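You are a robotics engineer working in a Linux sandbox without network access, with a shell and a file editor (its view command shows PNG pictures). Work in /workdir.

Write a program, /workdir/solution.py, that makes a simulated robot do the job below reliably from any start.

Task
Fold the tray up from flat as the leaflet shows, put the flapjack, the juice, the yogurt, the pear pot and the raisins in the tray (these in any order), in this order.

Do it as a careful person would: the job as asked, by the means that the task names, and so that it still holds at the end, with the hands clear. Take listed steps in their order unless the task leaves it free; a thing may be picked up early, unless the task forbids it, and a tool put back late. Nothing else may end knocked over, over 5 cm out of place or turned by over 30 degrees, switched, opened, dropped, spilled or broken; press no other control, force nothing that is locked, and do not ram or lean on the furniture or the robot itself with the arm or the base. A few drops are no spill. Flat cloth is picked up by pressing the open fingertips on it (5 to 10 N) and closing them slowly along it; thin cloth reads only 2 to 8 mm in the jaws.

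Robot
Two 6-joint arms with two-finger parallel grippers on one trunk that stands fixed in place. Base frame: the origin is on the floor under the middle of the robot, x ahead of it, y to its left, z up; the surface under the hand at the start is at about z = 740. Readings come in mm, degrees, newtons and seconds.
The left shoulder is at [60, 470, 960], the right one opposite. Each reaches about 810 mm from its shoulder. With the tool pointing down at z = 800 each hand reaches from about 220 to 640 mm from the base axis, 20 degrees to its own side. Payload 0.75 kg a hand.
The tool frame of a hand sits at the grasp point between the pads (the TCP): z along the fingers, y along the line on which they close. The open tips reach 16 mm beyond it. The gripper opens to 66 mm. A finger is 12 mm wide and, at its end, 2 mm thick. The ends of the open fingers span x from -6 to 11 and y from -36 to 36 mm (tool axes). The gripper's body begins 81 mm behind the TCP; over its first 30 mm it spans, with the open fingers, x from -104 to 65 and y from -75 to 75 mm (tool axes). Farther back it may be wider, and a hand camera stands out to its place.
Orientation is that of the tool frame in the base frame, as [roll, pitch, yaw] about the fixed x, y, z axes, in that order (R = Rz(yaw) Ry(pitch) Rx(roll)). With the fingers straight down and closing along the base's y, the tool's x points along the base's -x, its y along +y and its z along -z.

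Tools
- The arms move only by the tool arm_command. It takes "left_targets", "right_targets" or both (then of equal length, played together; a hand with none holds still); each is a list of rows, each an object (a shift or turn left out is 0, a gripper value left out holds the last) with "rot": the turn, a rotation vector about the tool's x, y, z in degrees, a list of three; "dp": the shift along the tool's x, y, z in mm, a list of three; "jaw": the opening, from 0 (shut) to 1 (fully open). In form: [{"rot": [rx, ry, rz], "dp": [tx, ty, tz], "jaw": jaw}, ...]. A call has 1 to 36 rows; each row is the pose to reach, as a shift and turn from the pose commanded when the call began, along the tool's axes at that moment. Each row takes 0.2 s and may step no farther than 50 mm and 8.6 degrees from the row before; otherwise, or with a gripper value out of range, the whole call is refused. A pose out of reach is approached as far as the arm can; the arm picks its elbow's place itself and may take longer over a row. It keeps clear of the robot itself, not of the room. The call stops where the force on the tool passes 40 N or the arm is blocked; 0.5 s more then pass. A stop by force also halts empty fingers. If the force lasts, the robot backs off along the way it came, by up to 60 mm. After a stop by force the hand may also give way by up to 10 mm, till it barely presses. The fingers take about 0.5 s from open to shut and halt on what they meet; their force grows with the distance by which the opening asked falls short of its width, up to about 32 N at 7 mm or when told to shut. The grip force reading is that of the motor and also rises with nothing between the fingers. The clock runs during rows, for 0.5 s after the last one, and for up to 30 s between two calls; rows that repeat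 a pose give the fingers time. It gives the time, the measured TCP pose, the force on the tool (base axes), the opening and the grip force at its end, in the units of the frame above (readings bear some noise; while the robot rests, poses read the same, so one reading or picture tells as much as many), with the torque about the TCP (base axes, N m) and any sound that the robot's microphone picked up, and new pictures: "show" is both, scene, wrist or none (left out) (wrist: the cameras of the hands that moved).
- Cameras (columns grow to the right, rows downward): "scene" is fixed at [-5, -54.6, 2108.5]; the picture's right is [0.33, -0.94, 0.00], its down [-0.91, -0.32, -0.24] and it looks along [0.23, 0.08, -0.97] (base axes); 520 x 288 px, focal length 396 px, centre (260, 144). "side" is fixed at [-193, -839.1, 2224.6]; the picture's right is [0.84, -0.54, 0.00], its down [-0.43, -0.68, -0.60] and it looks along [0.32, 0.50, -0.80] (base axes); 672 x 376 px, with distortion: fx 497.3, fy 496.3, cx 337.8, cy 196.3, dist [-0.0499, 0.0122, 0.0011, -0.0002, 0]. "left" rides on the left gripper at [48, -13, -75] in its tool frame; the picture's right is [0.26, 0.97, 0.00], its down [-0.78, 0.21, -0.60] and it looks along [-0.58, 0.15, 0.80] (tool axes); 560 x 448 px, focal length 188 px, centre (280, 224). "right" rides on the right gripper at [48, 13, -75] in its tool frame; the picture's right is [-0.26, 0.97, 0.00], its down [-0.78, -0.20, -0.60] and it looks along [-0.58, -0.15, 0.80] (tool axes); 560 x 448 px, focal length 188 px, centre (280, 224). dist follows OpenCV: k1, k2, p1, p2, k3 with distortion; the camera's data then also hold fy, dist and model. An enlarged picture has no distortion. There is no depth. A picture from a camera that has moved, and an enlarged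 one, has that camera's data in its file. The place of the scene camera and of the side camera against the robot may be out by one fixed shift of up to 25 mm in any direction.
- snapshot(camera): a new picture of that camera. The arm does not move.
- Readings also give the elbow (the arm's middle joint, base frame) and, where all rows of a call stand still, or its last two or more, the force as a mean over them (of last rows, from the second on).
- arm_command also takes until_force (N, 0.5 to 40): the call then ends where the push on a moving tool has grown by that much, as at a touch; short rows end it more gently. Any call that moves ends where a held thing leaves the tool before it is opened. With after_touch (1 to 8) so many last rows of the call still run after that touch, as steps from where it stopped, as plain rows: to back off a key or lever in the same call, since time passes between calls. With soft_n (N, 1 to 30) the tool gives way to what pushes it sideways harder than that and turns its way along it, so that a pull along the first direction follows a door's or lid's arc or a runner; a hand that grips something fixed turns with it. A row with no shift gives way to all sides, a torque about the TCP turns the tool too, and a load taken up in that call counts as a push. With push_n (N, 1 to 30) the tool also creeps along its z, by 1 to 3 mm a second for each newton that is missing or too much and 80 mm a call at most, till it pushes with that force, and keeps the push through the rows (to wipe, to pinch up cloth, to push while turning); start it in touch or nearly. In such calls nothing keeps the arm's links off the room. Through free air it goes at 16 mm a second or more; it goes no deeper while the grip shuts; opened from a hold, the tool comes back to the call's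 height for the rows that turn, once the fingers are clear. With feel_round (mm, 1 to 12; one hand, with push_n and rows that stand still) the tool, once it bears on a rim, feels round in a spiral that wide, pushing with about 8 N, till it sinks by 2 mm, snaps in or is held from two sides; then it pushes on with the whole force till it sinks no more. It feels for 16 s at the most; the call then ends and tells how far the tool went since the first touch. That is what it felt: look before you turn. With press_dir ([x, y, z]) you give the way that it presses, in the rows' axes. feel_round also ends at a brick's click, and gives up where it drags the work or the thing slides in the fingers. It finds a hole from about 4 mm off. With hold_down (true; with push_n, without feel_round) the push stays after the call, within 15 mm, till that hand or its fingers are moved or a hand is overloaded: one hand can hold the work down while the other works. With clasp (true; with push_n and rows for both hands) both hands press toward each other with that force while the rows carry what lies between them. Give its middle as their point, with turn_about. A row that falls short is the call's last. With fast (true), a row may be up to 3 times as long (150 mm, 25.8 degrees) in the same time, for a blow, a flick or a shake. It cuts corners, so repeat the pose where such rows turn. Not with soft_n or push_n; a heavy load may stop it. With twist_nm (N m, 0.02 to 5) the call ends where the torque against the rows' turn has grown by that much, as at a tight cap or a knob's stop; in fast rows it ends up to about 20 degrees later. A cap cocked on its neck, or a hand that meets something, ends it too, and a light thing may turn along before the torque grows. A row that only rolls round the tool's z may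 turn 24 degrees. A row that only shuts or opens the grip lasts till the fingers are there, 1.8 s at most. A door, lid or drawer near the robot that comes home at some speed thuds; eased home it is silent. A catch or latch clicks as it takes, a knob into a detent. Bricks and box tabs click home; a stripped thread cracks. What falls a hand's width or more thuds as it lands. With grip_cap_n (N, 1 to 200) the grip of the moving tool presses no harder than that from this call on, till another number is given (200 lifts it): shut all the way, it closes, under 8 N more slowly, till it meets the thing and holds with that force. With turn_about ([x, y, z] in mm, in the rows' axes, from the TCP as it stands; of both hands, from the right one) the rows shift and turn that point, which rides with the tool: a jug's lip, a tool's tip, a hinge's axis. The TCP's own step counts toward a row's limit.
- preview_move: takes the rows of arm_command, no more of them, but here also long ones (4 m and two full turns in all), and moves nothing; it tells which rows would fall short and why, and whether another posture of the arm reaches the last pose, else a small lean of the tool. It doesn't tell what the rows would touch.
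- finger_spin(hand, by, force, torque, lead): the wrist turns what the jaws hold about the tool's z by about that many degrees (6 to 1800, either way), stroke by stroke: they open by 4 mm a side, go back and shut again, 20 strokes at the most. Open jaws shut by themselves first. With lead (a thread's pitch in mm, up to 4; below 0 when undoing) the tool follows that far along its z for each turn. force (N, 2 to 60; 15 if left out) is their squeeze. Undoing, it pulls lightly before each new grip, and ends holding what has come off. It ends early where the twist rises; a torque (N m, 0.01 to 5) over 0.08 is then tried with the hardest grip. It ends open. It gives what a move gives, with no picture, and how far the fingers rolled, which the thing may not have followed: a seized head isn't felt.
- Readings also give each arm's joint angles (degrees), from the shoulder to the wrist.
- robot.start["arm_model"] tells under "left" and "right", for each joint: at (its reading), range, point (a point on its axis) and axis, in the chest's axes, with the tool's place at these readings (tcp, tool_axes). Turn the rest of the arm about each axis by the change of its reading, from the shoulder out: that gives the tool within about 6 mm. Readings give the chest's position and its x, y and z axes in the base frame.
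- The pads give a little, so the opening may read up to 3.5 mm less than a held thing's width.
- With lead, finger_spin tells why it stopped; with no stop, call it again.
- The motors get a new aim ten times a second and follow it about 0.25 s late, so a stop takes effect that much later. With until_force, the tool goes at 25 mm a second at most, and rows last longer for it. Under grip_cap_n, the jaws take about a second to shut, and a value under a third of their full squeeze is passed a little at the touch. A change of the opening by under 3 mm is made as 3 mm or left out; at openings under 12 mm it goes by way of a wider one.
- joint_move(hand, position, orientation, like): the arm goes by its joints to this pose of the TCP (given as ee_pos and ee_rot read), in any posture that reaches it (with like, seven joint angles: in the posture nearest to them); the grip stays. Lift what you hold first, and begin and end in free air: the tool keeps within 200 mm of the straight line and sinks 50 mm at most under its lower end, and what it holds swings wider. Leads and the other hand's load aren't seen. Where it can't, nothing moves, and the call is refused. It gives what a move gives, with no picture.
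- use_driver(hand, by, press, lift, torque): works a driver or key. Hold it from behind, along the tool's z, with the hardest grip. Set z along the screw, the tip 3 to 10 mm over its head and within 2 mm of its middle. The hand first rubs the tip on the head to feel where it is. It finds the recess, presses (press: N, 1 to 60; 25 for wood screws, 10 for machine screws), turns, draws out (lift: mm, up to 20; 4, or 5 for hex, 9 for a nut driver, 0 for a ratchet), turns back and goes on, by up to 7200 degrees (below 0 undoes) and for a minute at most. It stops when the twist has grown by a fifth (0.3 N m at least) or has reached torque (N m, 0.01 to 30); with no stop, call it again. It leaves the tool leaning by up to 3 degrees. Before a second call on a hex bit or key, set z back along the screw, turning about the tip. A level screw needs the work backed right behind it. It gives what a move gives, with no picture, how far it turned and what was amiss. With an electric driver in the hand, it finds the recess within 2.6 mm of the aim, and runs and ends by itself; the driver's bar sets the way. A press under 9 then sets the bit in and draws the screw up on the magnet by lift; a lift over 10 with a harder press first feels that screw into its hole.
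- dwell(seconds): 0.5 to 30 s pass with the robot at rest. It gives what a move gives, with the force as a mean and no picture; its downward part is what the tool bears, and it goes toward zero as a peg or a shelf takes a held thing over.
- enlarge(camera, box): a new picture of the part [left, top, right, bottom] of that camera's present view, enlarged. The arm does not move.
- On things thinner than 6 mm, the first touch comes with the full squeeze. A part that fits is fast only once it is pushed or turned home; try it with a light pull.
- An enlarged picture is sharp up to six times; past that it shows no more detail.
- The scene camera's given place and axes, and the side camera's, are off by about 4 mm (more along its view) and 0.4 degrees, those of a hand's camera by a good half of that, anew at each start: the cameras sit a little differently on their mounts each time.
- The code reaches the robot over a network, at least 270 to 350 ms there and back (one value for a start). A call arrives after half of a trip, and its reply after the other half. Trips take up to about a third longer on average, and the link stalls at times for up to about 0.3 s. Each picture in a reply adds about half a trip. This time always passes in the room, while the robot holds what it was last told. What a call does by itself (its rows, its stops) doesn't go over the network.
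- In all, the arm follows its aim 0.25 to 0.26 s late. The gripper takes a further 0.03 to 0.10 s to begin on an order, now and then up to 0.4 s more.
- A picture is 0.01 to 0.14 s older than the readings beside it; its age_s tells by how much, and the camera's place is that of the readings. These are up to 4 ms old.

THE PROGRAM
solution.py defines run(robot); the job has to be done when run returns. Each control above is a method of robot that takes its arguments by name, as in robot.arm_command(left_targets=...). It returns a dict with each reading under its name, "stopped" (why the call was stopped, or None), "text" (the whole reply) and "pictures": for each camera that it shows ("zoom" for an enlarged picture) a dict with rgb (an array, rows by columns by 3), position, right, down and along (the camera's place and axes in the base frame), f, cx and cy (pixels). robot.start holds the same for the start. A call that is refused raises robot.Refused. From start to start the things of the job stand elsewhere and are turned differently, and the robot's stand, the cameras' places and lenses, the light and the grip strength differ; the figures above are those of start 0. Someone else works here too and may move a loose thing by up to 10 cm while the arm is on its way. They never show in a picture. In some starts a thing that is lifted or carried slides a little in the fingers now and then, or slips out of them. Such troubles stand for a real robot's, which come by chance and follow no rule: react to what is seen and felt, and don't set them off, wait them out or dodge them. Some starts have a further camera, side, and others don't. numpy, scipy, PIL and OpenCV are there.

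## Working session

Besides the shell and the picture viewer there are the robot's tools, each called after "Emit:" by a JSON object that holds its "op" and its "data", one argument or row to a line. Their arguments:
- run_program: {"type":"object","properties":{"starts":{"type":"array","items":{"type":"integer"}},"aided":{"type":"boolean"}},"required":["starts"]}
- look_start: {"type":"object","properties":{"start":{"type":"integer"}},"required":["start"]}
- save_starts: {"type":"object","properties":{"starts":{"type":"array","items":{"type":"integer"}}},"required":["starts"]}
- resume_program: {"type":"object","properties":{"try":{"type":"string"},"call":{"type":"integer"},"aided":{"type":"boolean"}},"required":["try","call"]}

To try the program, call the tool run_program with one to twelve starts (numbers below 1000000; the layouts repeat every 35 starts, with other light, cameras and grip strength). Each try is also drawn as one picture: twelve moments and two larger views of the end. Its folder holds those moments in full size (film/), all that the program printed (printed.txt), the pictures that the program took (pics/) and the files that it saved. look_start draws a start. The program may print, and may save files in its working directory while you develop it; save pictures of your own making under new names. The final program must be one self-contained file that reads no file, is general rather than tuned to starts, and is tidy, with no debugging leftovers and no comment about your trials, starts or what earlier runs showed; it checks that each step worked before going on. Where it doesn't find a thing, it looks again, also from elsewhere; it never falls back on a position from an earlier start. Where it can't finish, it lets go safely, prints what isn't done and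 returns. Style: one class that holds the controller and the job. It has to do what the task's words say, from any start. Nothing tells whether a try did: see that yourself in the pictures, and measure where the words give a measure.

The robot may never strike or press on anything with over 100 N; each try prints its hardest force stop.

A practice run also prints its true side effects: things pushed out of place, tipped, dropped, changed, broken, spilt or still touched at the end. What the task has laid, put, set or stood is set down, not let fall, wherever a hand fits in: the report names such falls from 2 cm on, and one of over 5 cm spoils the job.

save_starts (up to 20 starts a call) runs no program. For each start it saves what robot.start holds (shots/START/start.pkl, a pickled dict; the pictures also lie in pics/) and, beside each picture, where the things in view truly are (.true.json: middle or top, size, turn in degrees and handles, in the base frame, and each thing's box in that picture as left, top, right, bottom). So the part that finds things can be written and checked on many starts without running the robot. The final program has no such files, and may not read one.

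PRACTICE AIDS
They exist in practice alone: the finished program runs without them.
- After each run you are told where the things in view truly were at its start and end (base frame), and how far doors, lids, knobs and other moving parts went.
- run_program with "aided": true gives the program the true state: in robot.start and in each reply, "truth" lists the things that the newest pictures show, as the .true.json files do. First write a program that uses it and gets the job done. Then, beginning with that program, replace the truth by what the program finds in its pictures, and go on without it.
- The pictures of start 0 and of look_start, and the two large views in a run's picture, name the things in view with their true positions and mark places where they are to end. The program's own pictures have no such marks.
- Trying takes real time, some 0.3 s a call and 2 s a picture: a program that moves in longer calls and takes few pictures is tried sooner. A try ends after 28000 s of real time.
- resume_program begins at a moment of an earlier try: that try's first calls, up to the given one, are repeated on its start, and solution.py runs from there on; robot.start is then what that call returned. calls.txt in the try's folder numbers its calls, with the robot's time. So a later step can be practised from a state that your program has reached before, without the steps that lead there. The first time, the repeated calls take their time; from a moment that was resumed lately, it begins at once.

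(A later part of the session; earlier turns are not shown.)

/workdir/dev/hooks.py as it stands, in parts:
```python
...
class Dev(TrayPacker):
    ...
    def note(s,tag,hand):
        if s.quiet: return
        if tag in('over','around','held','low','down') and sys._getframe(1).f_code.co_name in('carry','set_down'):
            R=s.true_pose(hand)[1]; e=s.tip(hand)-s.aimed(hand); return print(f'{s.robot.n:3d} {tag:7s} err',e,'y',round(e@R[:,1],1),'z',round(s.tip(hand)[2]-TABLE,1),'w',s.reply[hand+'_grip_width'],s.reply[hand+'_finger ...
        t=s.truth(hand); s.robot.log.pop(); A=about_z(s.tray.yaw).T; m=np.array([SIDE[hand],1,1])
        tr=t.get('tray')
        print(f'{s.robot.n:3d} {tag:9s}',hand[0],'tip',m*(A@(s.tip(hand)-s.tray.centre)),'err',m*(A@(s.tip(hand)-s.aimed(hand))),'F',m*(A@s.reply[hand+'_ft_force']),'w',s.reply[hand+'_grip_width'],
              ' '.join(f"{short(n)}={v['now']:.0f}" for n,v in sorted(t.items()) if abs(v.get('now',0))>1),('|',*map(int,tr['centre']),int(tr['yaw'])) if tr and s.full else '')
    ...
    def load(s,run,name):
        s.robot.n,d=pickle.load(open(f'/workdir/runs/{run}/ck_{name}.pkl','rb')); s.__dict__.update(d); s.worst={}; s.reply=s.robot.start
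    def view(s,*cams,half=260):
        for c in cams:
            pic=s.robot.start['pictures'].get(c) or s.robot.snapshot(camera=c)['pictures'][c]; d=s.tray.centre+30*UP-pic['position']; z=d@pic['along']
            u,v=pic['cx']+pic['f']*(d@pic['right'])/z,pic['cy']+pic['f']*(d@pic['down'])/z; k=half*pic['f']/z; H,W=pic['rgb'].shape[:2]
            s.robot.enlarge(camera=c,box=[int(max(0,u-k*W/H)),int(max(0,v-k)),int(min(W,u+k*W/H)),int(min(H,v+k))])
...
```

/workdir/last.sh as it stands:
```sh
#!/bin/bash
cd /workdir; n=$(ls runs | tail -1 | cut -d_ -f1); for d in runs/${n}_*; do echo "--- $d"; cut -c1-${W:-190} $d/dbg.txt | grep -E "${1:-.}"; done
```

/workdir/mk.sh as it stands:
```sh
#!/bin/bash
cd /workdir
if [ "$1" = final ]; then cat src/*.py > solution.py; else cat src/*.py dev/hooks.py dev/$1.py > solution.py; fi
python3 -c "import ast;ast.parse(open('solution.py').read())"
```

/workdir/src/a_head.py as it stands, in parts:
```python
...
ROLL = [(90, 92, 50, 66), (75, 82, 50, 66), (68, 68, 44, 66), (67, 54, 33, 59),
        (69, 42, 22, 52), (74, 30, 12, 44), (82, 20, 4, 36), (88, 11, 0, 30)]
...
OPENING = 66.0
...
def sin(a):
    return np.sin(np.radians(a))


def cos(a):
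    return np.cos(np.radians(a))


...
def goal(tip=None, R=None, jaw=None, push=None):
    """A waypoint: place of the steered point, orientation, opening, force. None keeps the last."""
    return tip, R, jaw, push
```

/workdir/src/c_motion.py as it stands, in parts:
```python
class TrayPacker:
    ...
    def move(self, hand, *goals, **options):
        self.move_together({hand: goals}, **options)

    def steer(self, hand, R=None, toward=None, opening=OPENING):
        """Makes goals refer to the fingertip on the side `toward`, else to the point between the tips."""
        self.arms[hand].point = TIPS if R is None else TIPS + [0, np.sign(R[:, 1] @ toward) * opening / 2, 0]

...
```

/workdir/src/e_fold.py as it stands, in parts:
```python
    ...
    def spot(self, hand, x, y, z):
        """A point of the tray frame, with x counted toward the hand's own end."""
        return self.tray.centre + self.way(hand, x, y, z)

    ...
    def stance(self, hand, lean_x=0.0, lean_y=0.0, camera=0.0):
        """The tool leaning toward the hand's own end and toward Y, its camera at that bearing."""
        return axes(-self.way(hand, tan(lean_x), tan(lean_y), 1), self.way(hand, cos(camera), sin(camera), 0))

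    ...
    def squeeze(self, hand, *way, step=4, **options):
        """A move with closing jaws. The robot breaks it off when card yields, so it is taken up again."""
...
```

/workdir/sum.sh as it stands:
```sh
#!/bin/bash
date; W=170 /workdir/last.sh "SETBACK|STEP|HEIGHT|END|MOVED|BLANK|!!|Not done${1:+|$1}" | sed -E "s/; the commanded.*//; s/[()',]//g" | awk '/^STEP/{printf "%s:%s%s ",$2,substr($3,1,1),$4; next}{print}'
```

Emit:
{"op": "run_program", "data": {
  "starts": [30,32,7,18],
  "aided": true
}}

```text
start 30: the program ran to its end; ended at 1152 s after 561 calls; force stops 2, the hardest at 51 N; side effects: none; picture: runs/059_start30/film.png
truly, at the start (base frame, mm): tray middle [378.0, -102.0, 741.0], turned -129.0 degrees; flapjack middle [543.0, -347.0, 751.0], turned -123.0 degrees; tray inside top [381.0, -105.0, 743.0], turned -129.0 degrees; juice middle [311.0, 243.0, 792.0], turned 73.0 degrees; yogurt middle [369.0, -400.0, 783.0], turned 2.0 degrees; pear pot middle [284.0, -362.0, 764.0], turned 47.0 degrees; raisins middle [397.0, 166.0, 776.0], turned -141.0 degrees; tray left front ear middle [391.0, 74.0, 741.0], turned to 0.0 degrees (shut 90.0, open 0.0); tray front wall middle [299.0, -37.0, 741.0], turned to 0.0 degrees (shut 90.0, open 0.0); tray left outer wall middle [467.0, 6.0, 741.0], turned to 0.0 degrees (shut 90.0, open 0.0); tray left wall top middle [486.0, 29.0, 741.0], turned to 0.0 degrees (shut 90.0, open 0.0); tray left inner wall middle [505.0, 52.0, 741.0], turned to 0.0 degrees (shut 90.0, open 0.0); tray left back ear middle [549.0, -55.0, 741.0], turned to 0.0 degrees (shut 90.0, open 0.0); tray right back ear middle [365.0, -278.0, 741.0], turned to 0.0 degrees (shut 90.0, open 0.0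); tray back wall middle [458.0, -168.0, 741.0], turned to 0.0 degrees (shut 90.0, open 0.0); tray right front ear middle [208.0, -149.0, 741.0], turned to 0.0 degrees (shut 90.0, open 0.0)
truly, at the end (base frame, mm): tray middle [389.0, -42.0, 741.0], turned -97.0 degrees; flapjack middle [528.0, -440.0, 751.0], turned -123.0 degrees; tray inside top [393.0, -43.0, 743.0], turned -97.0 degrees; juice middle [348.0, 383.0, 792.0], turned 73.0 degrees; yogurt middle [368.0, -481.0, 783.0], turned 2.0 degrees; pear pot middle [288.0, -581.0, 764.0], turned 46.0 degrees; raisins middle [490.0, 381.0, 776.0], turned -141.0 degrees; tray right inner wall middle [365.0, -240.0, 742.0], turned to 0.0 degrees (shut 90.0, open 0.0); tray right wall top middle [369.0, -211.0, 742.0], turned to 0.4 degrees (shut 90.0, open 0.0); tray right back ear middle [420.0, -164.0, 770.0], turned to 77.7 degrees (shut 90.0, open 0.0); tray right outer wall middle [372.0, -182.0, 742.0], turned to 0.1 degrees (shut 90.0, open 0.0); tray right front ear middle [330.0, -153.0, 770.0], turned to 78.9 degrees (shut 90.0, open 0.0); tray left wall top middle [406.0, 102.0, 787.0], turned to 39.2 degrees (shut 90.0, open 0.0); tray left inner wall middle [403.0, 77.0, 798.0], turned to 71.5 degrees (shut 90.0, open 0.0); tray left outer wall middle [404.0, 86.0, 763.0], turned to 52.0 degrees (shut 90.0, open 0.0); tray left front ear middle [357.0, 76.0, 770.0], turned to 83.1 degrees (shut 90.0, open 0.0)
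truly, parts that move: tray left front ear turns from 90 (shut) to 0 (open) degrees: 0 at the start, -24.9 to 137.7 on the way, 83.1 at the end; tray front wall turns from 90 (shut) to 0 (open) degrees: 0 at the start, 0 to 151.7 on the way, 84.1 at the end; tray left outer wall turns from 90 (shut) to 0 (open) degrees: 0 at the start, 0 to 91.2 on the way, 52 at the end; tray left wall top turns from 90 (shut) to 0 (open) degrees: 0 at the start, 0 to 69.2 on the way, 39.2 at the end; tray left inner wall turns from 90 (shut) to 0 (open) degrees: 0 at the start, 0 to 120.2 on the way, 71.5 at the end; tray left back ear turns from 90 (shut) to 0 (open) degrees: 0 at the start, -27.9 to 135.5 on the way, 83.1 at the end; tray right back ear turns from 90 (shut) to 0 (open) degrees: 0 at the start, -35 to 138.4 on the way, 77.7 at the end; tray back wall turns from 90 (shut) to 0 (open) degrees: 0 at the start, 0 to 146.7 on the way, 84 at the end

start 32: the program ran to its end; ended at 1171 s after 571 calls; force stops 0; side effects: none; picture: runs/059_start32/film.png
truly, at the start (base frame, mm): tray middle [285.0, -130.0, 741.0], turned -73.0 degrees; flapjack middle [539.0, -403.0, 751.0], turned 31.0 degrees; tray inside top [288.0, -129.0, 743.0], turned -73.0 degrees; juice middle [392.0, 244.0, 792.0], turned 32.0 degrees; yogurt middle [213.0, -368.0, 783.0], turned -95.0 degrees; pear pot middle [288.0, -408.0, 764.0], turned 90.0 degrees; raisins middle [526.0, 3.0, 776.0], turned -126.0 degrees; tray right inner wall middle [342.0, -320.0, 741.0], turned to 0.0 degrees (shut 90.0, open 0.0); tray right wall top middle [334.0, -292.0, 741.0], turned to 0.0 degrees (shut 90.0, open 0.0); tray right outer wall middle [325.0, -264.0, 741.0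], turned to 0.0 degrees (shut 90.0, open 0.0); tray right back ear middle [424.0, -238.0, 741.0], turned to 0.0 degrees (shut 90.0, open 0.0); tray right front ear middle [229.0, -297.0, 741.0], turned to 0.0 degrees (shut 90.0, open 0.0); disposables pack middle [764.0, 440.0, 810.0], turned -100.0 degrees; tray back wall middle [383.0, -100.0, 741.0], turned to 0.0 degrees (shut 90.0, open 0.0); tray front wall middle [186.0, -159.0, 741.0], turned to 0.0 degrees (shut 90.0, open 0.0)
truly, at the end (base frame, mm): tray middle [395.0, -35.0, 741.0], turned -93.0 degrees; flapjack middle [393.0, -35.0, 754.0], turned -4.0 degrees; tray inside top [399.0, -35.0, 743.0], turned -93.0 degrees; juice middle [367.0, 25.0, 795.0], turned -3.0 degrees; yogurt middle [358.0, -87.0, 786.0], turned -140.0 degrees; pear pot middle [416.0, -90.0, 767.0], turned 46.0 degrees; raisins middle [430.0, 18.0, 779.0], turned -93.0 degrees; tray right wall top middle [389.0, -145.0, 794.0], turned to 90.2 degrees (shut 90.0, open 0.0); tray right outer wall middle [389.0, -148.0, 768.0], turned to 89.5 degrees (shut 90.0, open 0.0); tray right front ear middle [347.0, -142.0, 767.0], turned to 89.6 degrees (shut 90.0, open 0.0); tray right inner wall middle [389.0, -141.0, 768.0], turned to 89.1 degrees (shut 90.0, open 0.0); tray right back ear middle [431.0, -147.0, 767.0], turned to 89.6 degrees (shut 90.0, open 0.0); tray left wall top middle [400.0, 76.0, 795.0], turned to 82.7 degrees (shut 90.0, open 0.0); tray left front ear middle [358.0, 78.0, 767.0], turned to 89.6 degrees (shut 90.0, open 0.0); tray left outer wall middle [401.0, 79.0, 768.0], turned to 89.5 degrees (shut 90.0, open 0.0); tray left inner wall middle [400.0, 72.0, 769.0], turned to 96.4 degrees (shut 90.0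, open 0.0)
truly, parts that move: tray right inner wall turns from 90 (shut) to 0 (open) degrees: 0 at the start, 0 to 110 on the way, 89.1 at the end; tray right wall top turns from 90 (shut) to 0 (open) degrees: 0 at the start, 0 to 98.4 on the way, 90.2 at the end; tray right outer wall turns from 90 (shut) to 0 (open) degrees: 0 at the start, 0 to 90 on the way, 89.5 at the end; tray right back ear turns from 90 (shut) to 0 (open) degrees: 0 at the start, -33.6 to 138.3 on the way, 89.6 at the end; tray right front ear turns from 90 (shut) to 0 (open) degrees: 0 at the start, -42.4 to 140.4 on the way, 89.6 at the end; tray back wall turns from 90 (shut) to 0 (open) degrees: 0 at the start, 0 to 145.8 on the way, 89.4 at the end; tray front wall turns from 90 (shut) to 0 (open) degrees: 0 at the start, 0 to 150.2 on the way, 89.4 at the end; tray left outer wall turns from 90 (shut) to 0 (open) degrees: 0 at the start, 0 to 90 on the way, 89.5 at the end

start 7: the program ran to its end; ended at 1212 s after 577 calls; force stops 0; side effects: none; picture: runs/059_start7/film.png
truly, at the start (base frame, mm): tray middle [423.0, -91.0, 741.0], turned 72.0 degrees; flapjack middle [472.0, -526.0, 751.0], turned -112.0 degrees; tray inside top [419.0, -90.0, 743.0], turned 72.0 degrees; juice middle [259.0, 2.0, 792.0], turned 63.0 degrees; yogurt middle [494.0, -342.0, 783.0], turned 45.0 degrees; pear pot middle [297.0, -388.0, 764.0], turned -168.0 degrees; raisins middle [246.0, 323.0, 776.0], turned 156.0 degrees; tray left inner wall middle [362.0, -281.0, 741.0], turned to 0.0 degrees (shut 90.0, open 0.0); tray left wall top middle [371.0, -253.0, 741.0], turned to 0.0 degrees (shut 90.0, open 0.0); tray back wall middle [324.0, -60.0, 741.0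], turned to 0.0 degrees (shut 90.0, open 0.0); tray left front ear middle [476.0, -260.0, 741.0], turned to 0.0 degrees (shut 90.0, open 0.0); tray left outer wall middle [380.0, -225.0, 741.0], turned to 0.0 degrees (shut 90.0, open 0.0); tray right back ear middle [370.0, 77.0, 741.0], turned to 0.0 degrees (shut 90.0, open 0.0); tray right outer wall middle [465.0, 42.0, 741.0], turned to 0.0 degrees (shut 90.0, open 0.0); tray left back ear middle [282.0, -198.0, 741.0], turned to 0.0 degrees (shut 90.0, open 0.0); tray right wall top middle [474.0, 70.0, 741.0], turned to 0.0 degrees (shut 90.0, open 0.0)
truly, at the end (base frame, mm): tray middle [401.0, -41.0, 741.0], turned 92.0 degrees; flapjack middle [472.0, -526.0, 751.0], turned -112.0 degrees; tray inside top [397.0, -41.0, 743.0], turned 92.0 degrees; juice middle [359.0, 383.0, 792.0], turned 63.0 degrees; yogurt middle [339.0, -516.0, 783.0], turned 46.0 degrees; pear pot middle [297.0, -388.0, 764.0], turned -168.0 degrees; raisins middle [246.0, 323.0, 776.0], turned 156.0 degrees; tray left inner wall middle [407.0, -241.0, 742.0], turned to -0.0 degrees (shut 90.0, open 0.0); tray left wall top middle [406.0, -211.0, 742.0], turned to 0.2 degrees (shut 90.0, open 0.0); tray left back ear middle [359.0, -160.0, 770.0], turned to 78.0 degrees (shut 90.0, open 0.0); tray left outer wall middle [405.0, -181.0, 742.0], turned to 0.5 degrees (shut 90.0, open 0.0); tray left front ear middle [450.0, -157.0, 770.0], turned to 77.3 degrees (shut 90.0, open 0.0); tray right wall top middle [396.0, 105.0, 787.0], turned to 34.8 degrees (shut 90.0, open 0.0); tray right inner wall middle [397.0, 81.0, 799.0], turned to 72.7 degrees (shut 90.0, open 0.0); tray right outer wall middle [397.0, 89.0, 762.0], turned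 to 51.5 degrees (shut 90.0, open 0.0); disposables pack middle [731.0, 488.0, 810.0], turned -96.0 degrees
truly, parts that move: tray left inner wall turns from 90 (shut) to 0 (open) degrees: 0 at the start, 0 to 0 on the way, -0 at the end; tray left wall top turns from 90 (shut) to 0 (open) degrees: 0 at the start, 0 to 0.2 on the way, 0.2 at the end; tray back wall turns from 90 (shut) to 0 (open) degrees: 0 at the start, 0 to 152.7 on the way, 84.3 at the end; tray left front ear turns from 90 (shut) to 0 (open) degrees: 0 at the start, -33.4 to 137.3 on the way, 77.3 at the end; tray left outer wall turns from 90 (shut) to 0 (open) degrees: 0 at the start, 0 to 0.9 on the way, 0.5 at the end; tray right back ear turns from 90 (shut) to 0 (open) degrees: 0 at the start, -27 to 140.7 on the way, 83.2 at the end; tray right outer wall turns from 90 (shut) to 0 (open) degrees: 0 at the start, 0 to 90.5 on the way, 51.5 at the end; tray left back ear turns from 90 (shut) to 0 (open) degrees: 0 at the start, -51.7 to 138.5 on the way, 78 at the end

start 18: the program ran to its end; ended at 1197 s after 581 calls; force stops 1, the hardest at 40 N; side effects: none; picture: runs/059_start18/film.png
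truly, at the start (base frame, mm): tray middle [297.0, -120.0, 741.0], turned -60.0 degrees; flapjack middle [319.0, -422.0, 751.0], turned -154.0 degrees; tray inside top [300.0, -118.0, 743.0], turned -60.0 degrees; juice middle [482.0, 217.0, 792.0], turned -105.0 degrees; yogurt middle [421.0, -480.0, 783.0], turned 32.0 degrees; pear pot middle [525.0, -228.0, 764.0], turned -6.0 degrees; raisins middle [518.0, 18.0, 776.0], turned 20.0 degrees; tray back wall middle [386.0, -69.0, 741.0], turned to 0.0 degrees (shut 90.0, open 0.0); tray left back ear middle [314.0, 56.0, 741.0], turned to 0.0 degrees (shut 90.0, open 0.0); tray left outer wall middle [227.0, 2.0, 741.0], turned to 0.0 degrees (shut 90.0, open 0.0); tray right inner wall middle [395.0, -293.0, 741.0], turned to 0.0 degrees (shut 90.0, open 0.0); tray left wall top middle [213.0, 28.0, 741.0], turned to 0.0 degrees (shut 90.0, open 0.0); tray right wall top middle [381.0, -268.0, 741.0], turned to 0.0 degrees (shut 90.0, open 0.0); tray right front ear middle [279.0, -296.0, 741.0], turned to 0.0 degrees (shut 90.0, open 0.0); tray left inner wall middle [198.0, 53.0, 741.0], turned to 0.0 degrees (shut 90.0, open 0.0); tray right outer wall middle [366.0, -242.0, 741.0], turned to 0.0 degrees (shut 90.0, open 0.0)
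truly, at the end (base frame, mm): tray middle [393.0, -40.0, 741.0], turned -93.0 degrees; flapjack middle [298.0, -518.0, 751.0], turned -154.0 degrees; tray inside top [397.0, -40.0, 743.0], turned -93.0 degrees; juice middle [476.0, 382.0, 792.0], turned -105.0 degrees; yogurt middle [421.0, -480.0, 783.0], turned 32.0 degrees; pear pot middle [520.0, -418.0, 764.0], turned -7.0 degrees; raisins middle [295.0, 258.0, 776.0], turned 20.0 degrees; tray right inner wall middle [384.0, -239.0, 743.0], turned to -0.0 degrees (shut 90.0, open 0.0); tray right wall top middle [385.0, -210.0, 742.0], turned to 0.2 degrees (shut 90.0, open 0.0); tray right front ear middle [343.0, -154.0, 770.0], turned to 80.3 degrees (shut 90.0, open 0.0); tray right outer wall middle [386.0, -180.0, 742.0], turned to 0.8 degrees (shut 90.0, open 0.0); tray right back ear middle [433.0, -159.0, 770.0], turned to 78.1 degrees (shut 90.0, open 0.0); tray left wall top middle [400.0, 106.0, 787.0], turned to 34.4 degrees (shut 90.0, open 0.0); tray left inner wall middle [399.0, 82.0, 799.0], turned to 72.7 degrees (shut 90.0, open 0.0); tray left outer wall middle [399.0, 90.0, 762.0], turned to 51.5 degrees (shut 90.0, open 0.0); tray left front ear middle [354.0, 75.0, 770.0], turned to 83.8 degrees (shut 90.0, open 0.0)
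truly, parts that move: tray back wall turns from 90 (shut) to 0 (open) degrees: 0 at the start, 0 to 145.8 on the way, 84.3 at the end; tray left back ear turns from 90 (shut) to 0 (open) degrees: 0 at the start, -26.8 to 138.1 on the way, 83.2 at the end; tray left outer wall turns from 90 (shut) to 0 (open) degrees: 0 at the start, 0 to 90.6 on the way, 51.5 at the end; tray right inner wall turns from 90 (shut) to 0 (open) degrees: 0 at the start, 0 to 0 on the way, -0 at the end; tray left wall top turns from 90 (shut) to 0 (open) degrees: 0 at the start, 0 to 61.1 on the way, 34.4 at the end; tray right wall top turns from 90 (shut) to 0 (open) degrees: 0 at the start, 0 to 0.3 on the way, 0.2 at the end; tray right front ear turns from 90 (shut) to 0 (open) degrees: 0 at the start, -51.3 to 142.3 on the way, 80.3 at the end; tray left inner wall turns from 90 (shut) to 0 (open) degrees: 0 at the start, 0 to 122.7 on the way, 72.7 at the end
```

```bash
cd /workdir && ./sum.sh
```

```text
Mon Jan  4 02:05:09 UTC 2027
--- runs/059_start18
BLANK right meant [ 262.2 -131.2  -90. ] seen [ 249.4 -124.1] -87.9 [245.0 -123.0 742.0] -87.0 t 223.2
BLANK left meant [398.  -45.  -87.9] seen [383.6 -53.9] -94.9 [379.0 -52.0 741.0] -94.0 t 245.0
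BLANK left meant [376.8 -53.6 -90. ] seen [374.4 -54. ] -89.8 [370.0 -53.0 742.0] -89.0 t 260.5
BLANK left meant [398.  -45.  -89.8] seen [401.6 -45.7] -90.4 [397.0 -44.0 741.0] -90.0 t 276.3
lift_ear:r1 start_wall:r1 raise_wall:r1 lift_ear:r-1 start_wall:r-1 raise_wall:r-1 fold_ear:r1 fold_ear:r-1 fold_ear:l1 fold_ear:l-1 lift_flap:l raise_end:l lock_end:l    !! 367 stopped in row 21 left hand: the held thing left the tool
lock_end:l lock_end:l    !! 419 stopped in row 21 left hand: the held thing left the tool
lock_end:l lock_end:l SETBACK the left inner wall does not close
lock_end:l lock_end:l lock_end:l lock_end:l    !! 568 stopped in row 2 left hand: the force on the tool passed its limit at 40 N the readings are from after the stop
SETBACK a move ended early: stopped in row 2 left hand: the force on the tool passed its limit at 40 N the readings are from after the stop
SETBACK a fold does not succeed lock end left hand
Not done: folding the tray up putting the flapjack in the tray putting the pear pot in the tray putting the raisins in the tray putting the yogurt in the tray puttin
END set a fold does not succeed lock end left hand 1197.2
--- runs/059_start30
BLANK left meant [ 398.   -45.  -129.3] seen [396.4 -39.6] -128.6 [404.0 -40.0 741.0] -129.0 t 222.8
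   !! 139 stopped in row 20 right hand: the force on the tool passed its limit at 40 N the readings are from after the stop
SETBACK a move ended early: stopped in row 20 right hand: the force on the tool passed its limit at 40 N the readings are from after the stop
BLANK right meant [ 396.4  -39.6 -128.6] seen [434.5 -52.3] -109.5 [441.0 -53.0 742.0] -110.0 t 244.5
BLANK left meant [407.8 -47.8 -90. ] seen [391.1 -39.1] -93.9 [398.0 -39.0 742.0] -94.0 t 266.5
lift_ear:r1 start_wall:r1 raise_wall:r1 lift_ear:r-1 start_wall:r-1 raise_wall:r-1 fold_ear:r1 fold_ear:r-1 fold_ear:l1 fold_ear:l-1 lift_flap:l raise_end:l lock_end:l lock_end:l    !! 387 stopped in row 9 left hand: the force on the tool passed its limit at 51 N the readings are from after the stop
SETBACK a move ended early: stopped in row 9 left hand: the force on the tool passed its limit at 51 N the readings are from after the stop
lock_end:l lock_end:l lock_end:l lock_end:l lock_end:l lock_end:l SETBACK a fold does not succeed lock end left hand
Not done: folding the tray up putting the flapjack in the tray putting the pear pot in the tray putting the raisins in the tray putting the yogurt in the tray puttin
END set a fold does not succeed lock end left hand 1152.2
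--- runs/059_start32
MOVED raisins [521.1   4.5 776. ] [520.    8.7 776. ]
BLANK right meant [ 256.8 -131.4  -90. ] seen [ 248.7 -128.5] -89.4 [253.0 -129.0 742.0] -90.0 t 217.1
BLANK left meant [393.  -45.  -89.4] seen [368.3 -53.1] -97.0 [373.0 -56.0 741.0] -97.0 t 238.9
BLANK left meant [358.6 -52.5 -90. ] seen [355.8 -53.5] -90.1 [361.0 -56.0 742.0] -90.0 t 254.3
BLANK left meant [393.  -45.  -90.1] seen [396.6 -43.7] -91.5 [401.0 -47.0 741.0] -92.0 t 270.7
lift_ear:r1 start_wall:r1 raise_wall:r1 lift_ear:r-1 start_wall:r-1 raise_wall:r-1 fold_ear:r1 fold_ear:r-1 fold_ear:l1 fold_ear:l-1 lift_flap:l lift_flap:l raise_end:l lock_end:l    !! 380 heard: click click
HEIGHT 54.28056875289565 2
lift_flap:r raise_end:r lock_end:r    !! 454 heard: click click
HEIGHT 52.93493116805132 2
END {pear pot yogurt juice flapjack raisins} None 1170.9
--- runs/059_start7
BLANK left meant [389.3 -93.2 -90. ] seen [371.5 -84.8] -94.0 [379.0 -80.0 742.0] 87.0 t 169.5
BLANK left meant [398. -45. -94.] seen [398.3 -41. ] -94.7 [405.0 -36.0 741.0] 86.0 t 188.9
BLANK left meant [391.9 -40.7 -90. ] seen [390.3 -41.4] -90.3 [397.0 -36.0 741.0] 90.0 t 204.0
BLANK right meant [398.  -45.  -90.3] seen [402.1 -45.1] -89.8 [409.0 -39.0 741.0] 91.0 t 224.8
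lift_ear:r1 lift_ear:r1 start_wall:r1 raise_wall:r1 lift_ear:r-1 start_wall:r-1 raise_wall:r-1 fold_ear:r1 fold_ear:r-1 fold_ear:l1 fold_ear:l-1 lift_flap:l raise_end:l lock_end:l lock_end:l lock_end:l lock_end:l lock_end:l    !! 449 stopped in row 4 left hand: the held thing left the tool
lock_end:l lock_end:l    !! 501 stopped in row 4 left hand: the held thing left the tool
lock_end:l lock_end:l SETBACK a fold does not succeed lock end left hand
Not done: folding the tray up putting the flapjack in the tray putting the pear pot in the tray putting the raisins in the tray putting the yogurt in the tray puttin
END set a fold does not succeed lock end left hand 1211.6
```

```bash
cd /workdir && for s in 18 30 7 32; do echo == $s; grep -A24 -m1 "STEP raise_end" runs/059_start$s/dbg.txt | tail -19 | sed -E 's/ (bw|fw|[lr][bf]e)=[0-9-]+//g' | cut -c1-170; done
```

```text
== 18
INSPECT left 364 [397.3 -39.1 -90.8] 0.79 [77 84 82 75 50 16  6] [393.0, -39.0] -90.0 [78 78 81 80 50 ? 14] t 756.0
STEP lock_end ('left',)
   !! 367 stopped in row 21 (left hand): the held thing left the tool; the commanded pose is now the measured one
370 low       l tip [99.4  0.1 20. ] err [-3.6  0.1  9. ] F [ 7.1 -5.7  2.2] w 28.8 liw=109 low=89 lwt=43 
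372 pinched   l tip [107.4   2.1  18.6] err [-2.4  2.1  6.6] F [-7.1  6.1 -1.7] w 8.0 liw=122 low=90 lwt=57 
374 down      l tip [107.8   1.9  18.8] err [ 0.4 -0.2  0.2] F [-8.3  5.6 15.8] w 8.2 liw=120 low=90 lwt=59 
376 floor     l tip [108.6  -1.3   3.2] err [-1.2 -1.3 -0.8] F [-8.3  3.4 13.8] w 8.8 liw=119 low=90 lwt=61 
INSPECT left 385 [397.3 -40.8 -91.3] 0.82 [84 77 85 78 50 37 66] [393.0, -40.0] -91.0 [84 83 84 83 ? ? 69] t 798.6
INSPECT left 391 [396.9 -40.5 -91.4] 0.77 [83 84 85 84 49 38 66] [393.0, -40.0] -91.0 [84 83 84 83 ? ? 69] t 811.0
STEP lock_end ('left',)
395 low       l tip [103.   -3.8  10. ] err [ 0.  -3.8 -1. ] F [ 4.1 -4.3  1.5] w 29.9 liw=111 low=89 lwt=49 
397 pinched   l tip [107.9  -3.5   8.3] err [-1.9 -3.5 -3.7] F [-12.    7.7  -3.3] w 8.2 liw=122 low=90 lwt=57 
399 down      l tip [108.1  -3.3   8.4] err [0.2 0.2 0.1] F [-5.7  5.5 29.1] w 8.2 liw=120 low=90 lwt=60 
401 floor     l tip [108.1  -4.7   3.3] err [-1.7 -4.7 -0.7] F [ 1.7 -5.4 24. ] w 9.0 liw=119 low=90 lwt=61 
INSPECT left 410 [397.2 -41.7 -91.6] 0.8 [85 84 85 78 50 36 70] [393.0, -41.0] -91.0 [85 83 85 83 ? ? 71] t 848.5
INSPECT left 416 [397.  -41.5 -91.6] 0.8 [84 84 85 84 50 36 69] [393.0, -41.0] -91.0 [85 83 85 83 ? ? 71] t 861.4
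STEP lock_end ('left',)
   !! 419 stopped in row 21 (left hand): the held thing left the tool; the commanded pose is now the measured one
422 low       l tip [100.5  -3.5  11.2] err [-2.5 -3.5  0.2] F [-0.8 -1.1 -4.8] w 29.8 liw=114 low=88 lwt=40 
== 30
INSPECT left 359 [383.3 -36.2 -94.8] 0.6 [79 84 81 84 50 24  8] [391.0, -35.0] -95.0 [78 78 81 80 ? ? 6] t 740.3
STEP lock_end ('left',)
363 low       l tip [101.6   0.4  12.8] err [-1.4  0.4  1.8] F [ 4.7 -3.8  3.2] w 28.3 liw=94 low=88 lwt=64 
365 pinched   l tip [110.4   0.3   9.5] err [ 0.6  0.3 -2.5] F [-5.4  4.5  0.4] w 8.4 liw=113 low=90 lwt=67 
367 down      l tip [110.3   0.1   7.9] err [-0.1 -0.2 -1.6] F [-9.4  9.1 30.1] w 8.4 liw=111 low=90 lwt=69 
369 floor     l tip [110.3  -2.9   1.5] err [ 0.5 -2.9 -2.5] F [ 2.  -2.4 21.8] w 9.1 liw=111 low=90 lwt=69 
INSPECT left 378 [382.7 -35.9 -94.6] 0.65 [86 80 85 84 52 44 64] [390.0, -34.0] -95.0 [84 83 84 83 ? ? ?] t 777.7
INSPECT left 384 [382.5 -36.3 -94.6] 0.66 [85 84 85 84 51 36 71] [390.0, -34.0] -95.0 [84 83 84 83 ? ? ?] t 790.3
STEP lock_end ('left',)
   !! 387 stopped in row 9 (left hand): the force on the tool passed its limit at 51 N (the readings are from after the stop); the commanded pose is now the measured one
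SETBACK a move ended early: stopped in row 9 (left hand): the force on the tool passed its limit at 51 N (the readings are from after the stop); the commanded pose is now
INSPECT left 395 [383.3 -38.8 -95.2] 0.68 [83 84 83 84 51 36 63] [391.0, -37.0] -95.0 [82 82 83 82 ? ? 59] t 812.8
INSPECT left 407 [380.8 -41.5 -95.3] 0.63 [84 78 84 84 50 37 63] [389.0, -39.0] -95.0 [82 82 83 82 ? ? 59] t 836.0
STEP lock_end ('left',)
411 low       l tip [101.2  -2.9  10.5] err [-1.8 -2.9 -0.5] F [ 3.4 -4.3  1.5] w 30.2 liw=101 low=89 lwt=55 
413 pinched   l tip [109.5  -0.9   8.6] err [-0.3 -0.9 -3.4] F [-8.3  7.1  0.7] w 8.2 liw=117 low=90 lwt=63 
415 down      l tip [109.4  -1.    8.1] err [-0.1 -0.1 -0.5] F [-5.5  8.3 21.7] w 8.2 liw=116 low=90 lwt=63 
417 floor     l tip [109.9  -5.1   1.4] err [ 0.1 -5.1 -2.6] F [ 0.5 -1.5 21.2] w 8.9 liw=115 low=90 lwt=64 
INSPECT left 426 [380.8 -42.5 -95.4] 0.6 [86 80 84 84 52 45 69] [388.0, -41.0] -96.0 [84 83 84 83 ? ? ?] t 874.2
== 7
INSPECT left 344 [398.  -37.6 -89.2] 0.75 [79 84 83 84 50 16 23] [405.0, -32.0] 91.0 [78 78 83 82 ? ? 18] t 736.1
STEP lock_end ('left',)
348 low       l tip [101.3  -1.2  10.1] err [-1.7 -1.2 -0.9] F [ 4.  -4.7  2.3] w 31.4 riw=103 row=89 rwt=52 
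350 pinched   l tip [109.7  -0.    7.3] err [-0.1 -0.  -4.7] F [-9.9  8.3 -2.5] w 8.0 riw=122 row=90 rwt=57 
352 down      l tip [109.8   0.1   7. ] err [ 0.2  0.1 -0.3] F [-8.2  6.1 26.2] w 8.0 riw=120 row=90 rwt=60 
354 floor     l tip [109.8  -0.4   4.4] err [ 0.  -0.4  0.4] F [-0.5 -0.2 11.4] w 9.0 riw=119 row=90 rwt=61 
INSPECT left 363 [398.2 -39.  -89.1] 0.77 [85 78 84 84 50 36 66] [405.0, -33.0] 91.0 [84 83 84 83 ? ? 69] t 773.9
INSPECT left 369 [398.2 -39.1 -89.1] 0.75 [85 84 84 84 50 36 66] [405.0, -33.0] 91.0 [84 83 84 83 ? ? 69] t 786.8
STEP lock_end ('left',)
373 low       l tip [102.3   1.4  11.8] err [-0.7  1.4  0.8] F [ 6.5 -4.3  2.5] w 28.8 riw=108 row=89 rwt=48 
375 pinched   l tip [111.1   1.3   8.1] err [ 1.3  1.3 -3.9] F [-7.2  7.4 -0.3] w 8.0 riw=122 row=90 rwt=58 
377 down      l tip [111.3   1.5   7.7] err [ 0.2  0.2 -0.4] F [-3.6  1.4 26.1] w 8.0 riw=119 row=90 rwt=60 
379 floor     l tip [111.3  -0.1   3.4] err [ 1.5 -0.1 -0.6] F [ 4.2 -0.8 25.3] w 9.0 riw=119 row=90 rwt=60 
INSPECT left 388 [397.8 -38.9 -89.1] 0.75 [85 84 84 84 50 36 69] [404.0, -33.0] 91.0 [84 83 84 83 ? ? ?] t 824.5
INSPECT left 394 [397.8 -39.  -89.1] 0.76 [86 80 84 84 50 36 69] [404.0, -33.0] 91.0 [84 83 84 83 ? ? ?] t 837.2
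STEP lock_end ('left',)
398 low       l tip [101.4  -0.9   9.5] err [-1.6 -0.9 -1.5] F [ 5.1 -4.6  1.7] w 30.4 riw=107 row=89 rwt=47 
400 pinched   l tip [110.9  -0.6   4.7] err [ 1.1 -0.6 -7.3] F [-3.2  2.6  0.8] w 8.0 riw=122 row=90 rwt=57 
402 down      l tip [111.1  -0.4   4.3] err [ 0.2  0.3 -0.4] F [-5.3  4.3 31. ] w 8.0 riw=119 row=90 rwt=61 
== 32
INSPECT left 371 [392.5 -33.3 -92.9] 0.78 [ 79  84  80  84  46  55 -22] [397.0, -38.0] -93.0 [77 78 79 78 49 ? 2] t 769.7
STEP lock_end ('left',)
375 low       l tip [100.2  -0.2  12.6] err [-2.8 -0.2  1.6] F [ 2.3 -4.3  4.5] w 30.0 liw=56 low=89 lwt=98 
377 pinched   l tip [108.4   0.1  14.3] err [-1.4  0.1  2.3] F [-2.6  1.2  4.1] w 8.1 liw=110 low=90 lwt=70 
379 down      l tip [108.1  -0.3  13.3] err [-0.4 -0.4 -1.1] F [-14.7  12.7  24.2] w 8.1 liw=109 low=90 lwt=71 
   !! 380 heard: click, click
381 floor     l tip [110.4  -7.4  -0.1] err [ 0.6 -7.4 -4.1] F [-4.7  1.2 26.5] w 9.2 liw=99 low=90 lwt=81 
INSPECT left 390 [391.5 -32.1 -92.7] 0.78 [90 85 87 87 90 90 90] [396.0, -37.0] -93.0 [88 ? 88 ? 90 81 98] t 807.5
393 pressed   l tip [108.9  -0.2  54.1] err [-0.1 -0.2 -2.9] F [-11.4   7.6  17.8] w 65.9 liw=97 low=89 lwt=82 
HEIGHT 54.28056875289565 2
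INSPECT left 401 [391.5 -32.5 -92.7] 0.77 [91 85 88 86 90 90 90] [396.0, -36.0] -93.0 [88 ? 88 ? 90 83 96] t 832.1
INSPECT right 413 [390.4 -31.9 -93. ] 0.7 [88 83 88 84  1  0  0] [394.0, -34.0] -93.0 [88 78 88 79 0 ? ?] t 857.9
STEP lift_flap ('right',)
416 peel in   r tip [220.9   3.    0.9] err [-3.6  3.   0.9] F [10.  -2.4  0.8] w 65.9 liw=96 low=90 lwt=83 
418 peel up   r tip [197.6   2.9  46.5] err [ 3.3  2.9 -3.9] F [10.3 -3.1  6.9] w 65.9 liw=96 low=90 lwt=83 riw=18 rwt=39 
INSPECT right 426 [389.9 -29.5 -92.8] 0.69 [89 83 88 84  1 15  2] [394.0, -32.0] -93.0 [88 78 88 79 -0 ? ?] t 884.2
STEP raise_end ('right',)
429 under     r tip [219.6   1.6   3.7] err [-0.4  1.6 -1.3] F [ 2.4 -2.6  1.5] w 65.9 liw=96 low=90 lwt=83 riw=3 rwt=15 
431 curled    r tip [169.6   1.8  34.5] err [ 5.9  1.8 -2.4] F [ 7.9 -3.3  3.3] w 65.9 liw=96 low=90 lwt=83 riw=14 row=11 rwt=62 
```

```bash
cd /workdir && diff dev/src_bak_054/e_fold.py src/e_fold.py | grep -n -A3 -B3 "ROLL\|squeeze" | cut -c1-190; grep -A1 "^ROLL" dev/src_bak_054/a_head.py; for s in 15 23 3; do grep -A4 "STEP lock_end" runs/054_start$s/dbg.txt | sed -E 's/ (bw|fw|[lr][bf]e)=[0-9-]+//g' | cut -c1-170; done
```

```text
83----
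84->         self.move(hand, *map(beside, np.linspace(120, 55, 6)), goal(beside(55)[0] + 75 * UP))
85-127c181
86:<         self.move(hand, *(inner_tip(*place) for place in ROLL), step=7, angle=4)
87----
88:>         self.squeeze(hand, *(inner_tip(*place) for place in ROLL), step=7, angle=4)
89-157c211
90:<     def squeeze(self, hand, *way, **options):
91----
92:>     def squeeze(self, hand, *way, step=4, **options):
93-161c215
94-<                 return self.move(hand, *way, step=4, **options)
95----
ROLL = [(90, 92, 50, 66), (75, 82, 50, 66), (68, 68, 44, 66), (67, 54, 33, 59),
        (69, 42, 22, 52), (74, 30, 12, 44), (82, 20, 4, 36), (88, 11, 0, 30)]
STEP lock_end ('left',)
391 low       l tip [100.6   0.4  13.3] err [-2.4  0.4  2.3] F [ 3.6 -4.2  3.8] w 30.6 liw=57 low=89 lwt=98 
393 pinched   l tip [108.8   0.9  14.3] err [-1.   0.9  2.3] F [-5.9  2.5  5.2] w 8.2 liw=111 low=90 lwt=70 
395 down      l tip [108.8   0.8  13.6] err [ 0.  -0.1 -0.7] F [-13.6  10.9  22.7] w 8.2 liw=110 low=90 lwt=70 
   !! 396 heard: click, click
--
STEP lock_end ('right',)
450 low       r tip [94.2  0.5 15.5] err [-8.8  0.5  4.5] F [-1.9 -2.9  5.1] w 30.6 liw=88 low=90 lwt=91 riw=92 row=89 rwt=77 
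452 pinched   r tip [95.3 -2.3 15.7] err [-14.5  -2.3   3.7] F [-15.3   6.   -0.6] w 8.2 liw=88 low=89 lwt=91 riw=110 row=90 rwt=70 
454 down      r tip [95.3 -2.3 15.6] err [ 0.  -0.  -0.1] F [ 2.4 -1.4 23.7] w 8.2 liw=88 low=89 lwt=91 riw=109 row=90 rwt=71 
456 floor     r tip [95.3 -5.   4.8] err [-14.5  -5.    0.8] F [-18.3   6.4   8.6] w 9.0 liw=88 low=89 lwt=91 riw=104 row=90 rwt=76 
STEP lock_end ('left',)
360 low       l tip [100.   -0.5  12.5] err [-3.  -0.5  1.5] F [ 2.3 -2.7  2.4] w 29.4 riw=59 row=89 rwt=98 
362 pinched   l tip [107.4  -0.2  13.5] err [-2.4 -0.2  1.5] F [-3.5 -0.3  1.1] w 8.6 riw=110 row=90 rwt=70 
364 down      l tip [107.4  -0.6  12.6] err [-0.1 -0.3 -1. ] F [-9.3  7.2 19.9] w 8.6 riw=103 row=90 rwt=77 
   !! 365 heard: click, click
--
STEP lock_end ('right',)
419 low       r tip [89.6  0.3 20.8] err [-13.4   0.3   9.8] F [-2.9 -2.1 10.4] w 31.4 liw=61 low=89 lwt=98 riw=88 row=90 rwt=91 
421 pinched   r tip [89.8 -2.1 21.9] err [-20.   -2.1   9.9] F [-17.1   4.5   1.7] w 18.2 liw=73 low=89 lwt=90 riw=88 row=90 rwt=91 
423 eased     r tip [93.4 -1.5 23.8] err [3.6 0.6 1.9] F [4.9 0.9 8.8] w 8.4 liw=108 low=90 lwt=72 riw=88 row=90 rwt=91 
425 down      r tip [93.4 -1.6 22.9] err [-0.  -0.1 -1. ] F [-10.1   9.   25.7] w 8.4 liw=100 low=90 lwt=80 riw=88 row=90 rwt=91 
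STEP lock_end ('left',)
277 low       l tip [100.7   0.5  14. ] err [-2.3  0.5  3. ] F [ 4.1 -4.7  4.3] w 30.4 riw=55 row=90 rwt=98 
279 pinched   l tip [107.2   0.4  15.3] err [-2.6  0.4  3.3] F [-1.3 -1.   3.8] w 12.5 riw=110 row=90 rwt=70 
281 eased     l tip [108.9  -0.3  15.1] err [ 1.7 -0.7 -0.2] F [-1.1  2.1  2.6] w 8.2 riw=110 row=90 rwt=70 
283 down      l tip [108.9  -0.2  14.7] err [-0.   0.1 -0.4] F [-3.2  3.4 24. ] w 8.2 riw=108 row=90 rwt=72 
--
STEP lock_end ('right',)
338 low       r tip [93.3  0.2 17.1] err [-9.7  0.2  6.1] F [-2.4 -2.5  4.4] w 30.7 liw=105 low=90 lwt=70 riw=89 row=90 rwt=91 
340 pinched   r tip [94.7 -4.1 16.7] err [-15.1  -4.1   4.7] F [-17.5   3.6  -0.2] w 8.2 liw=109 low=90 lwt=71 riw=89 row=90 rwt=91 
342 down      r tip [94.8 -4.1 16.3] err [ 0.   0.  -0.4] F [-0.8 -1.3 23. ] w 8.2 liw=107 low=90 lwt=73 riw=89 row=90 rwt=91 
   !! 343 heard: click, click
```

```bash
cd /workdir && for r in 059_start18 059_start30 059_start7 059_start32 054_start15 054_start23 054_start3 055_start13; do echo == $r; grep -E "^[0-9]+ (over|curled|under2|end up|low  .*w (2|3)[0-9]\.|pinched|floor)" runs/$r/dbg.txt | grep " tip " | head -8 | sed -E 's/tip \[[^]]*\] err \[[^]]*\] F \[[^]]*\]//' | cut -c1-170; done
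```

```text
== 059_start18
206 over      r  w 65.8 bw=143 lbe=-19 rbe=-21 
263 over      r  w 66.0 bw=86 fw=147 lbe=-12 rbe=-11 rfe=-27 
350 curled    l  w 66.0 bw=78 fw=83 lbe=78 lfe=77 liw=21 low=24 lwt=19 rbe=79 rfe=81 
354 under2    l  w 66.0 bw=78 fw=83 lbe=78 lfe=77 liw=16 low=27 lwt=15 rbe=79 rfe=81 
356 end up    l  w 66.0 bw=78 fw=81 lbe=90 liw=14 low=90 lwt=10 rbe=79 rfe=81 
370 low       l  w 28.8 bw=83 fw=83 lbe=90 liw=109 low=89 lwt=43 rbe=79 rfe=81 
372 pinched   l  w 8.0 bw=84 fw=84 lbe=90 liw=122 low=90 lwt=57 rbe=79 rfe=81 
376 floor     l  w 8.8 bw=84 fw=84 lbe=90 liw=119 low=90 lwt=61 rbe=79 rfe=81 
== 059_start30
201 over      r  w 65.5 bw=144 lbe=-20 rbe=-23 
258 over      r  w 66.0 bw=87 fw=147 lbe=-13 rbe=-12 rfe=-28 
345 curled    l  w 66.0 bw=79 fw=83 lbe=77 lfe=78 liw=16 low=13 lwt=54 rbe=78 rfe=80 
349 under2    l  w 66.0 bw=79 fw=83 lbe=77 lfe=78 liw=6 low=20 lwt=37 rbe=78 rfe=80 
351 end up    l  w 66.0 bw=78 fw=81 lbe=92 lfe=92 liw=6 low=91 lwt=25 rbe=78 rfe=80 
363 low       l  w 28.3 bw=83 fw=83 lbe=89 lfe=89 liw=94 low=88 lwt=64 rbe=78 rfe=80 
365 pinched   l  w 8.4 bw=84 fw=84 lbe=90 lfe=90 liw=113 low=90 lwt=67 rbe=78 rfe=80 
369 floor     l  w 9.1 bw=84 fw=84 lbe=90 lfe=90 liw=111 low=90 lwt=69 rbe=78 rfe=80 
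== 059_start7
186 over      r  w 65.9 fw=142 lfe=-17 rfe=-14 
243 over      r  w 65.9 bw=147 fw=85 lbe=-27 lfe=-8 rfe=-9 
330 curled    l  w 65.9 bw=84 fw=78 lbe=78 lfe=78 rbe=80 rfe=78 riw=40 row=10 rwt=47 
334 under2    l  w 65.9 bw=84 fw=78 lbe=78 lfe=78 rbe=80 rfe=78 riw=19 row=14 rwt=35 
336 end up    l  w 65.9 bw=83 fw=78 lbe=78 lfe=78 rbe=90 rfe=92 riw=18 row=90 rwt=21 
348 low       l  w 31.4 bw=83 fw=83 lbe=78 lfe=78 rbe=89 rfe=89 riw=103 row=89 rwt=52 
350 pinched   l  w 8.0 bw=84 fw=84 lbe=78 lfe=78 rbe=90 rfe=90 riw=122 row=90 rwt=57 
354 floor     l  w 9.0 bw=84 fw=84 lbe=78 lfe=78 rbe=90 rfe=90 riw=119 row=90 rwt=61 
== 059_start32
200 over      r  w 65.9 bw=144 lbe=-20 rbe=-21 
257 over      r  w 65.9 bw=86 fw=146 lbe=-12 rbe=-10 rfe=-26 
357 curled    l  w 65.9 bw=77 fw=81 lbe=78 lfe=76 liw=11 low=11 lwt=61 rbe=78 rfe=79 
361 under2    l  w 65.9 bw=77 fw=81 lbe=78 lfe=76 liw=4 low=14 lwt=48 rbe=78 rfe=79 
363 end up    l  w 65.9 bw=77 fw=79 lbe=89 liw=2 low=87 lwt=29 rbe=78 rfe=79 
375 low       l  w 30.0 bw=86 fw=86 lbe=90 liw=56 low=89 lwt=98 rbe=78 rfe=79 
377 pinched   l  w 8.1 bw=86 fw=86 lbe=90 liw=110 low=90 lwt=70 rbe=78 rfe=79 
381 floor     l  w 9.2 bw=88 fw=88 lbe=90 liw=99 low=90 lwt=81 rbe=78 rfe=79 
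== 054_start15
261 over      r  w 65.9 bw=142 lbe=-14 rbe=-18 
306 over      r  w 65.9 bw=86 fw=147 lbe=-11 rbe=-15 rfe=-28 
376 curled    l  w 65.9 bw=83 fw=88 lbe=82 lfe=81 liw=20 low=22 lwt=22 rbe=80 rfe=83 
380 under2    l  w 65.9 bw=83 fw=88 lbe=82 lfe=81 liw=16 low=25 lwt=17 rbe=80 rfe=83 
382 end up    l  w 65.9 bw=82 fw=85 lbe=89 lfe=89 liw=12 low=87 lwt=10 rbe=80 rfe=83 
391 low       l  w 30.6 bw=86 fw=86 lbe=90 lfe=90 liw=57 low=89 lwt=98 rbe=80 rfe=83 
393 pinched   l  w 8.2 bw=86 fw=86 lbe=90 lfe=90 liw=111 low=90 lwt=70 rbe=80 rfe=83 
397 floor     l  w 9.1 bw=88 fw=88 lbe=90 lfe=90 liw=99 low=90 lwt=82 rbe=80 rfe=83 
== 054_start23
230 over      r  w 65.5 fw=144 lfe=-21 rfe=-18 
275 over      r  w 65.9 bw=147 fw=86 lbe=-28 lfe=-11 rfe=-12 
345 curled    l  w 65.9 bw=89 fw=83 lbe=81 lfe=80 rbe=82 rfe=80 riw=16 row=11 rwt=59 
349 under2    l  w 65.9 bw=89 fw=83 lbe=81 lfe=80 rbe=82 rfe=80 riw=8 row=12 rwt=47 
351 end up    l  w 65.9 bw=86 fw=82 lbe=81 lfe=80 rbe=90 rfe=90 riw=6 row=89 rwt=28 
360 low       l  w 29.4 bw=86 fw=86 lbe=81 lfe=80 rbe=90 rfe=90 riw=59 row=89 rwt=98 
362 pinched   l  w 8.6 bw=86 fw=86 lbe=81 lfe=80 rbe=90 rfe=90 riw=110 row=90 rwt=70 
366 floor     l  w 8.6 bw=87 fw=87 lbe=81 lfe=80 rbe=90 rfe=90 riw=98 row=90 rwt=82 
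== 054_start3
147 over      r  w 65.7 fw=143 lfe=-20 rfe=-17 
192 over      r  w 66.0 bw=148 fw=85 lbe=-31 lfe=-16 rfe=-9 
262 curled    l  w 66.0 bw=89 fw=82 lbe=89 lfe=81 rbe=83 rfe=81 riw=25 row=15 rwt=31 
266 under2    l  w 66.0 bw=89 fw=82 lbe=89 lfe=81 rbe=83 rfe=81 riw=15 row=24 rwt=20 
268 end up    l  w 66.0 bw=86 fw=81 lbe=89 lfe=81 rbe=90 rfe=89 riw=11 row=88 rwt=13 
277 low       l  w 30.4 bw=86 fw=86 lbe=89 lfe=81 rbe=90 rfe=91 riw=55 row=90 rwt=98 
279 pinched   l  w 12.5 bw=86 fw=86 lbe=88 lfe=81 rbe=90 rfe=90 riw=110 row=90 rwt=70 
285 floor     l  w 9.2 bw=88 fw=88 lbe=88 lfe=81 rbe=90 rfe=90 riw=98 row=90 rwt=83 
== 055_start13
178 over      r  w 65.9 bw=143 lbe=-18 rbe=-20 
239 over      r  w 66.0 bw=86 fw=148 lbe=-11 rbe=-12 rfe=-30 
361 curled    l  w 66.0 bw=83 fw=89 lbe=80 lfe=83 liw=12 low=24 lwt=27 rbe=82 rfe=82 
365 under2    l  w 66.0 bw=83 fw=89 lbe=80 lfe=83 liw=10 low=26 lwt=22 rbe=82 rfe=82 
367 end up    l  w 66.0 bw=81 fw=86 lbe=90 lfe=90 liw=8 low=90 lwt=15 rbe=82 rfe=82 
405 low       l  w 31.0 bw=86 fw=86 lbe=90 lfe=90 liw=58 low=90 lwt=98 rbe=82 rfe=82 
407 pinched   l  w 8.4 bw=86 fw=86 lbe=90 lfe=90 liw=109 low=90 lwt=71 rbe=82 rfe=82 
411 floor     l  w 9.0 bw=88 fw=88 lbe=90 lfe=90 liw=99 low=90 lwt=82 rbe=82 rfe=82 
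```

```bash
cd /workdir && ls runs/059_start7 | grep ck_3 | tr '\n' ' '; cat > dev/k2.py <<'EOF'
def exp(j):
    j.load('059_start7','344'); hand='left'; self=j; j.full=True
    def inner_tip(x, z, lean, opening=OPENING):
        R = self.stance(hand, lean, 0, -90)
        return goal(self.spot(hand, x + opening / 2 * cos(lean), 0, z - opening / 2 * sin(lean)), R, opening)
    self.steer(hand)
    self.move(hand, inner_tip(205, 125, 50), inner_tip(195, 72, 50), free=True)
    for p in [(160,76,50),(135,88,50),(110,95,50)]+ROLL:
        self.squeeze(hand, inner_tip(*p), step=7, angle=4); j.note(str(p[:2]),hand)
        if p[1] in(68,42,11): j.view('side',half=130)
EOF
./mk.sh k2
```

```text
ck_300.pkl ck_312.pkl ck_325.pkl ck_344.pkl ck_363.pkl ck_369.pkl ck_388.pkl ck_394.pkl 
```

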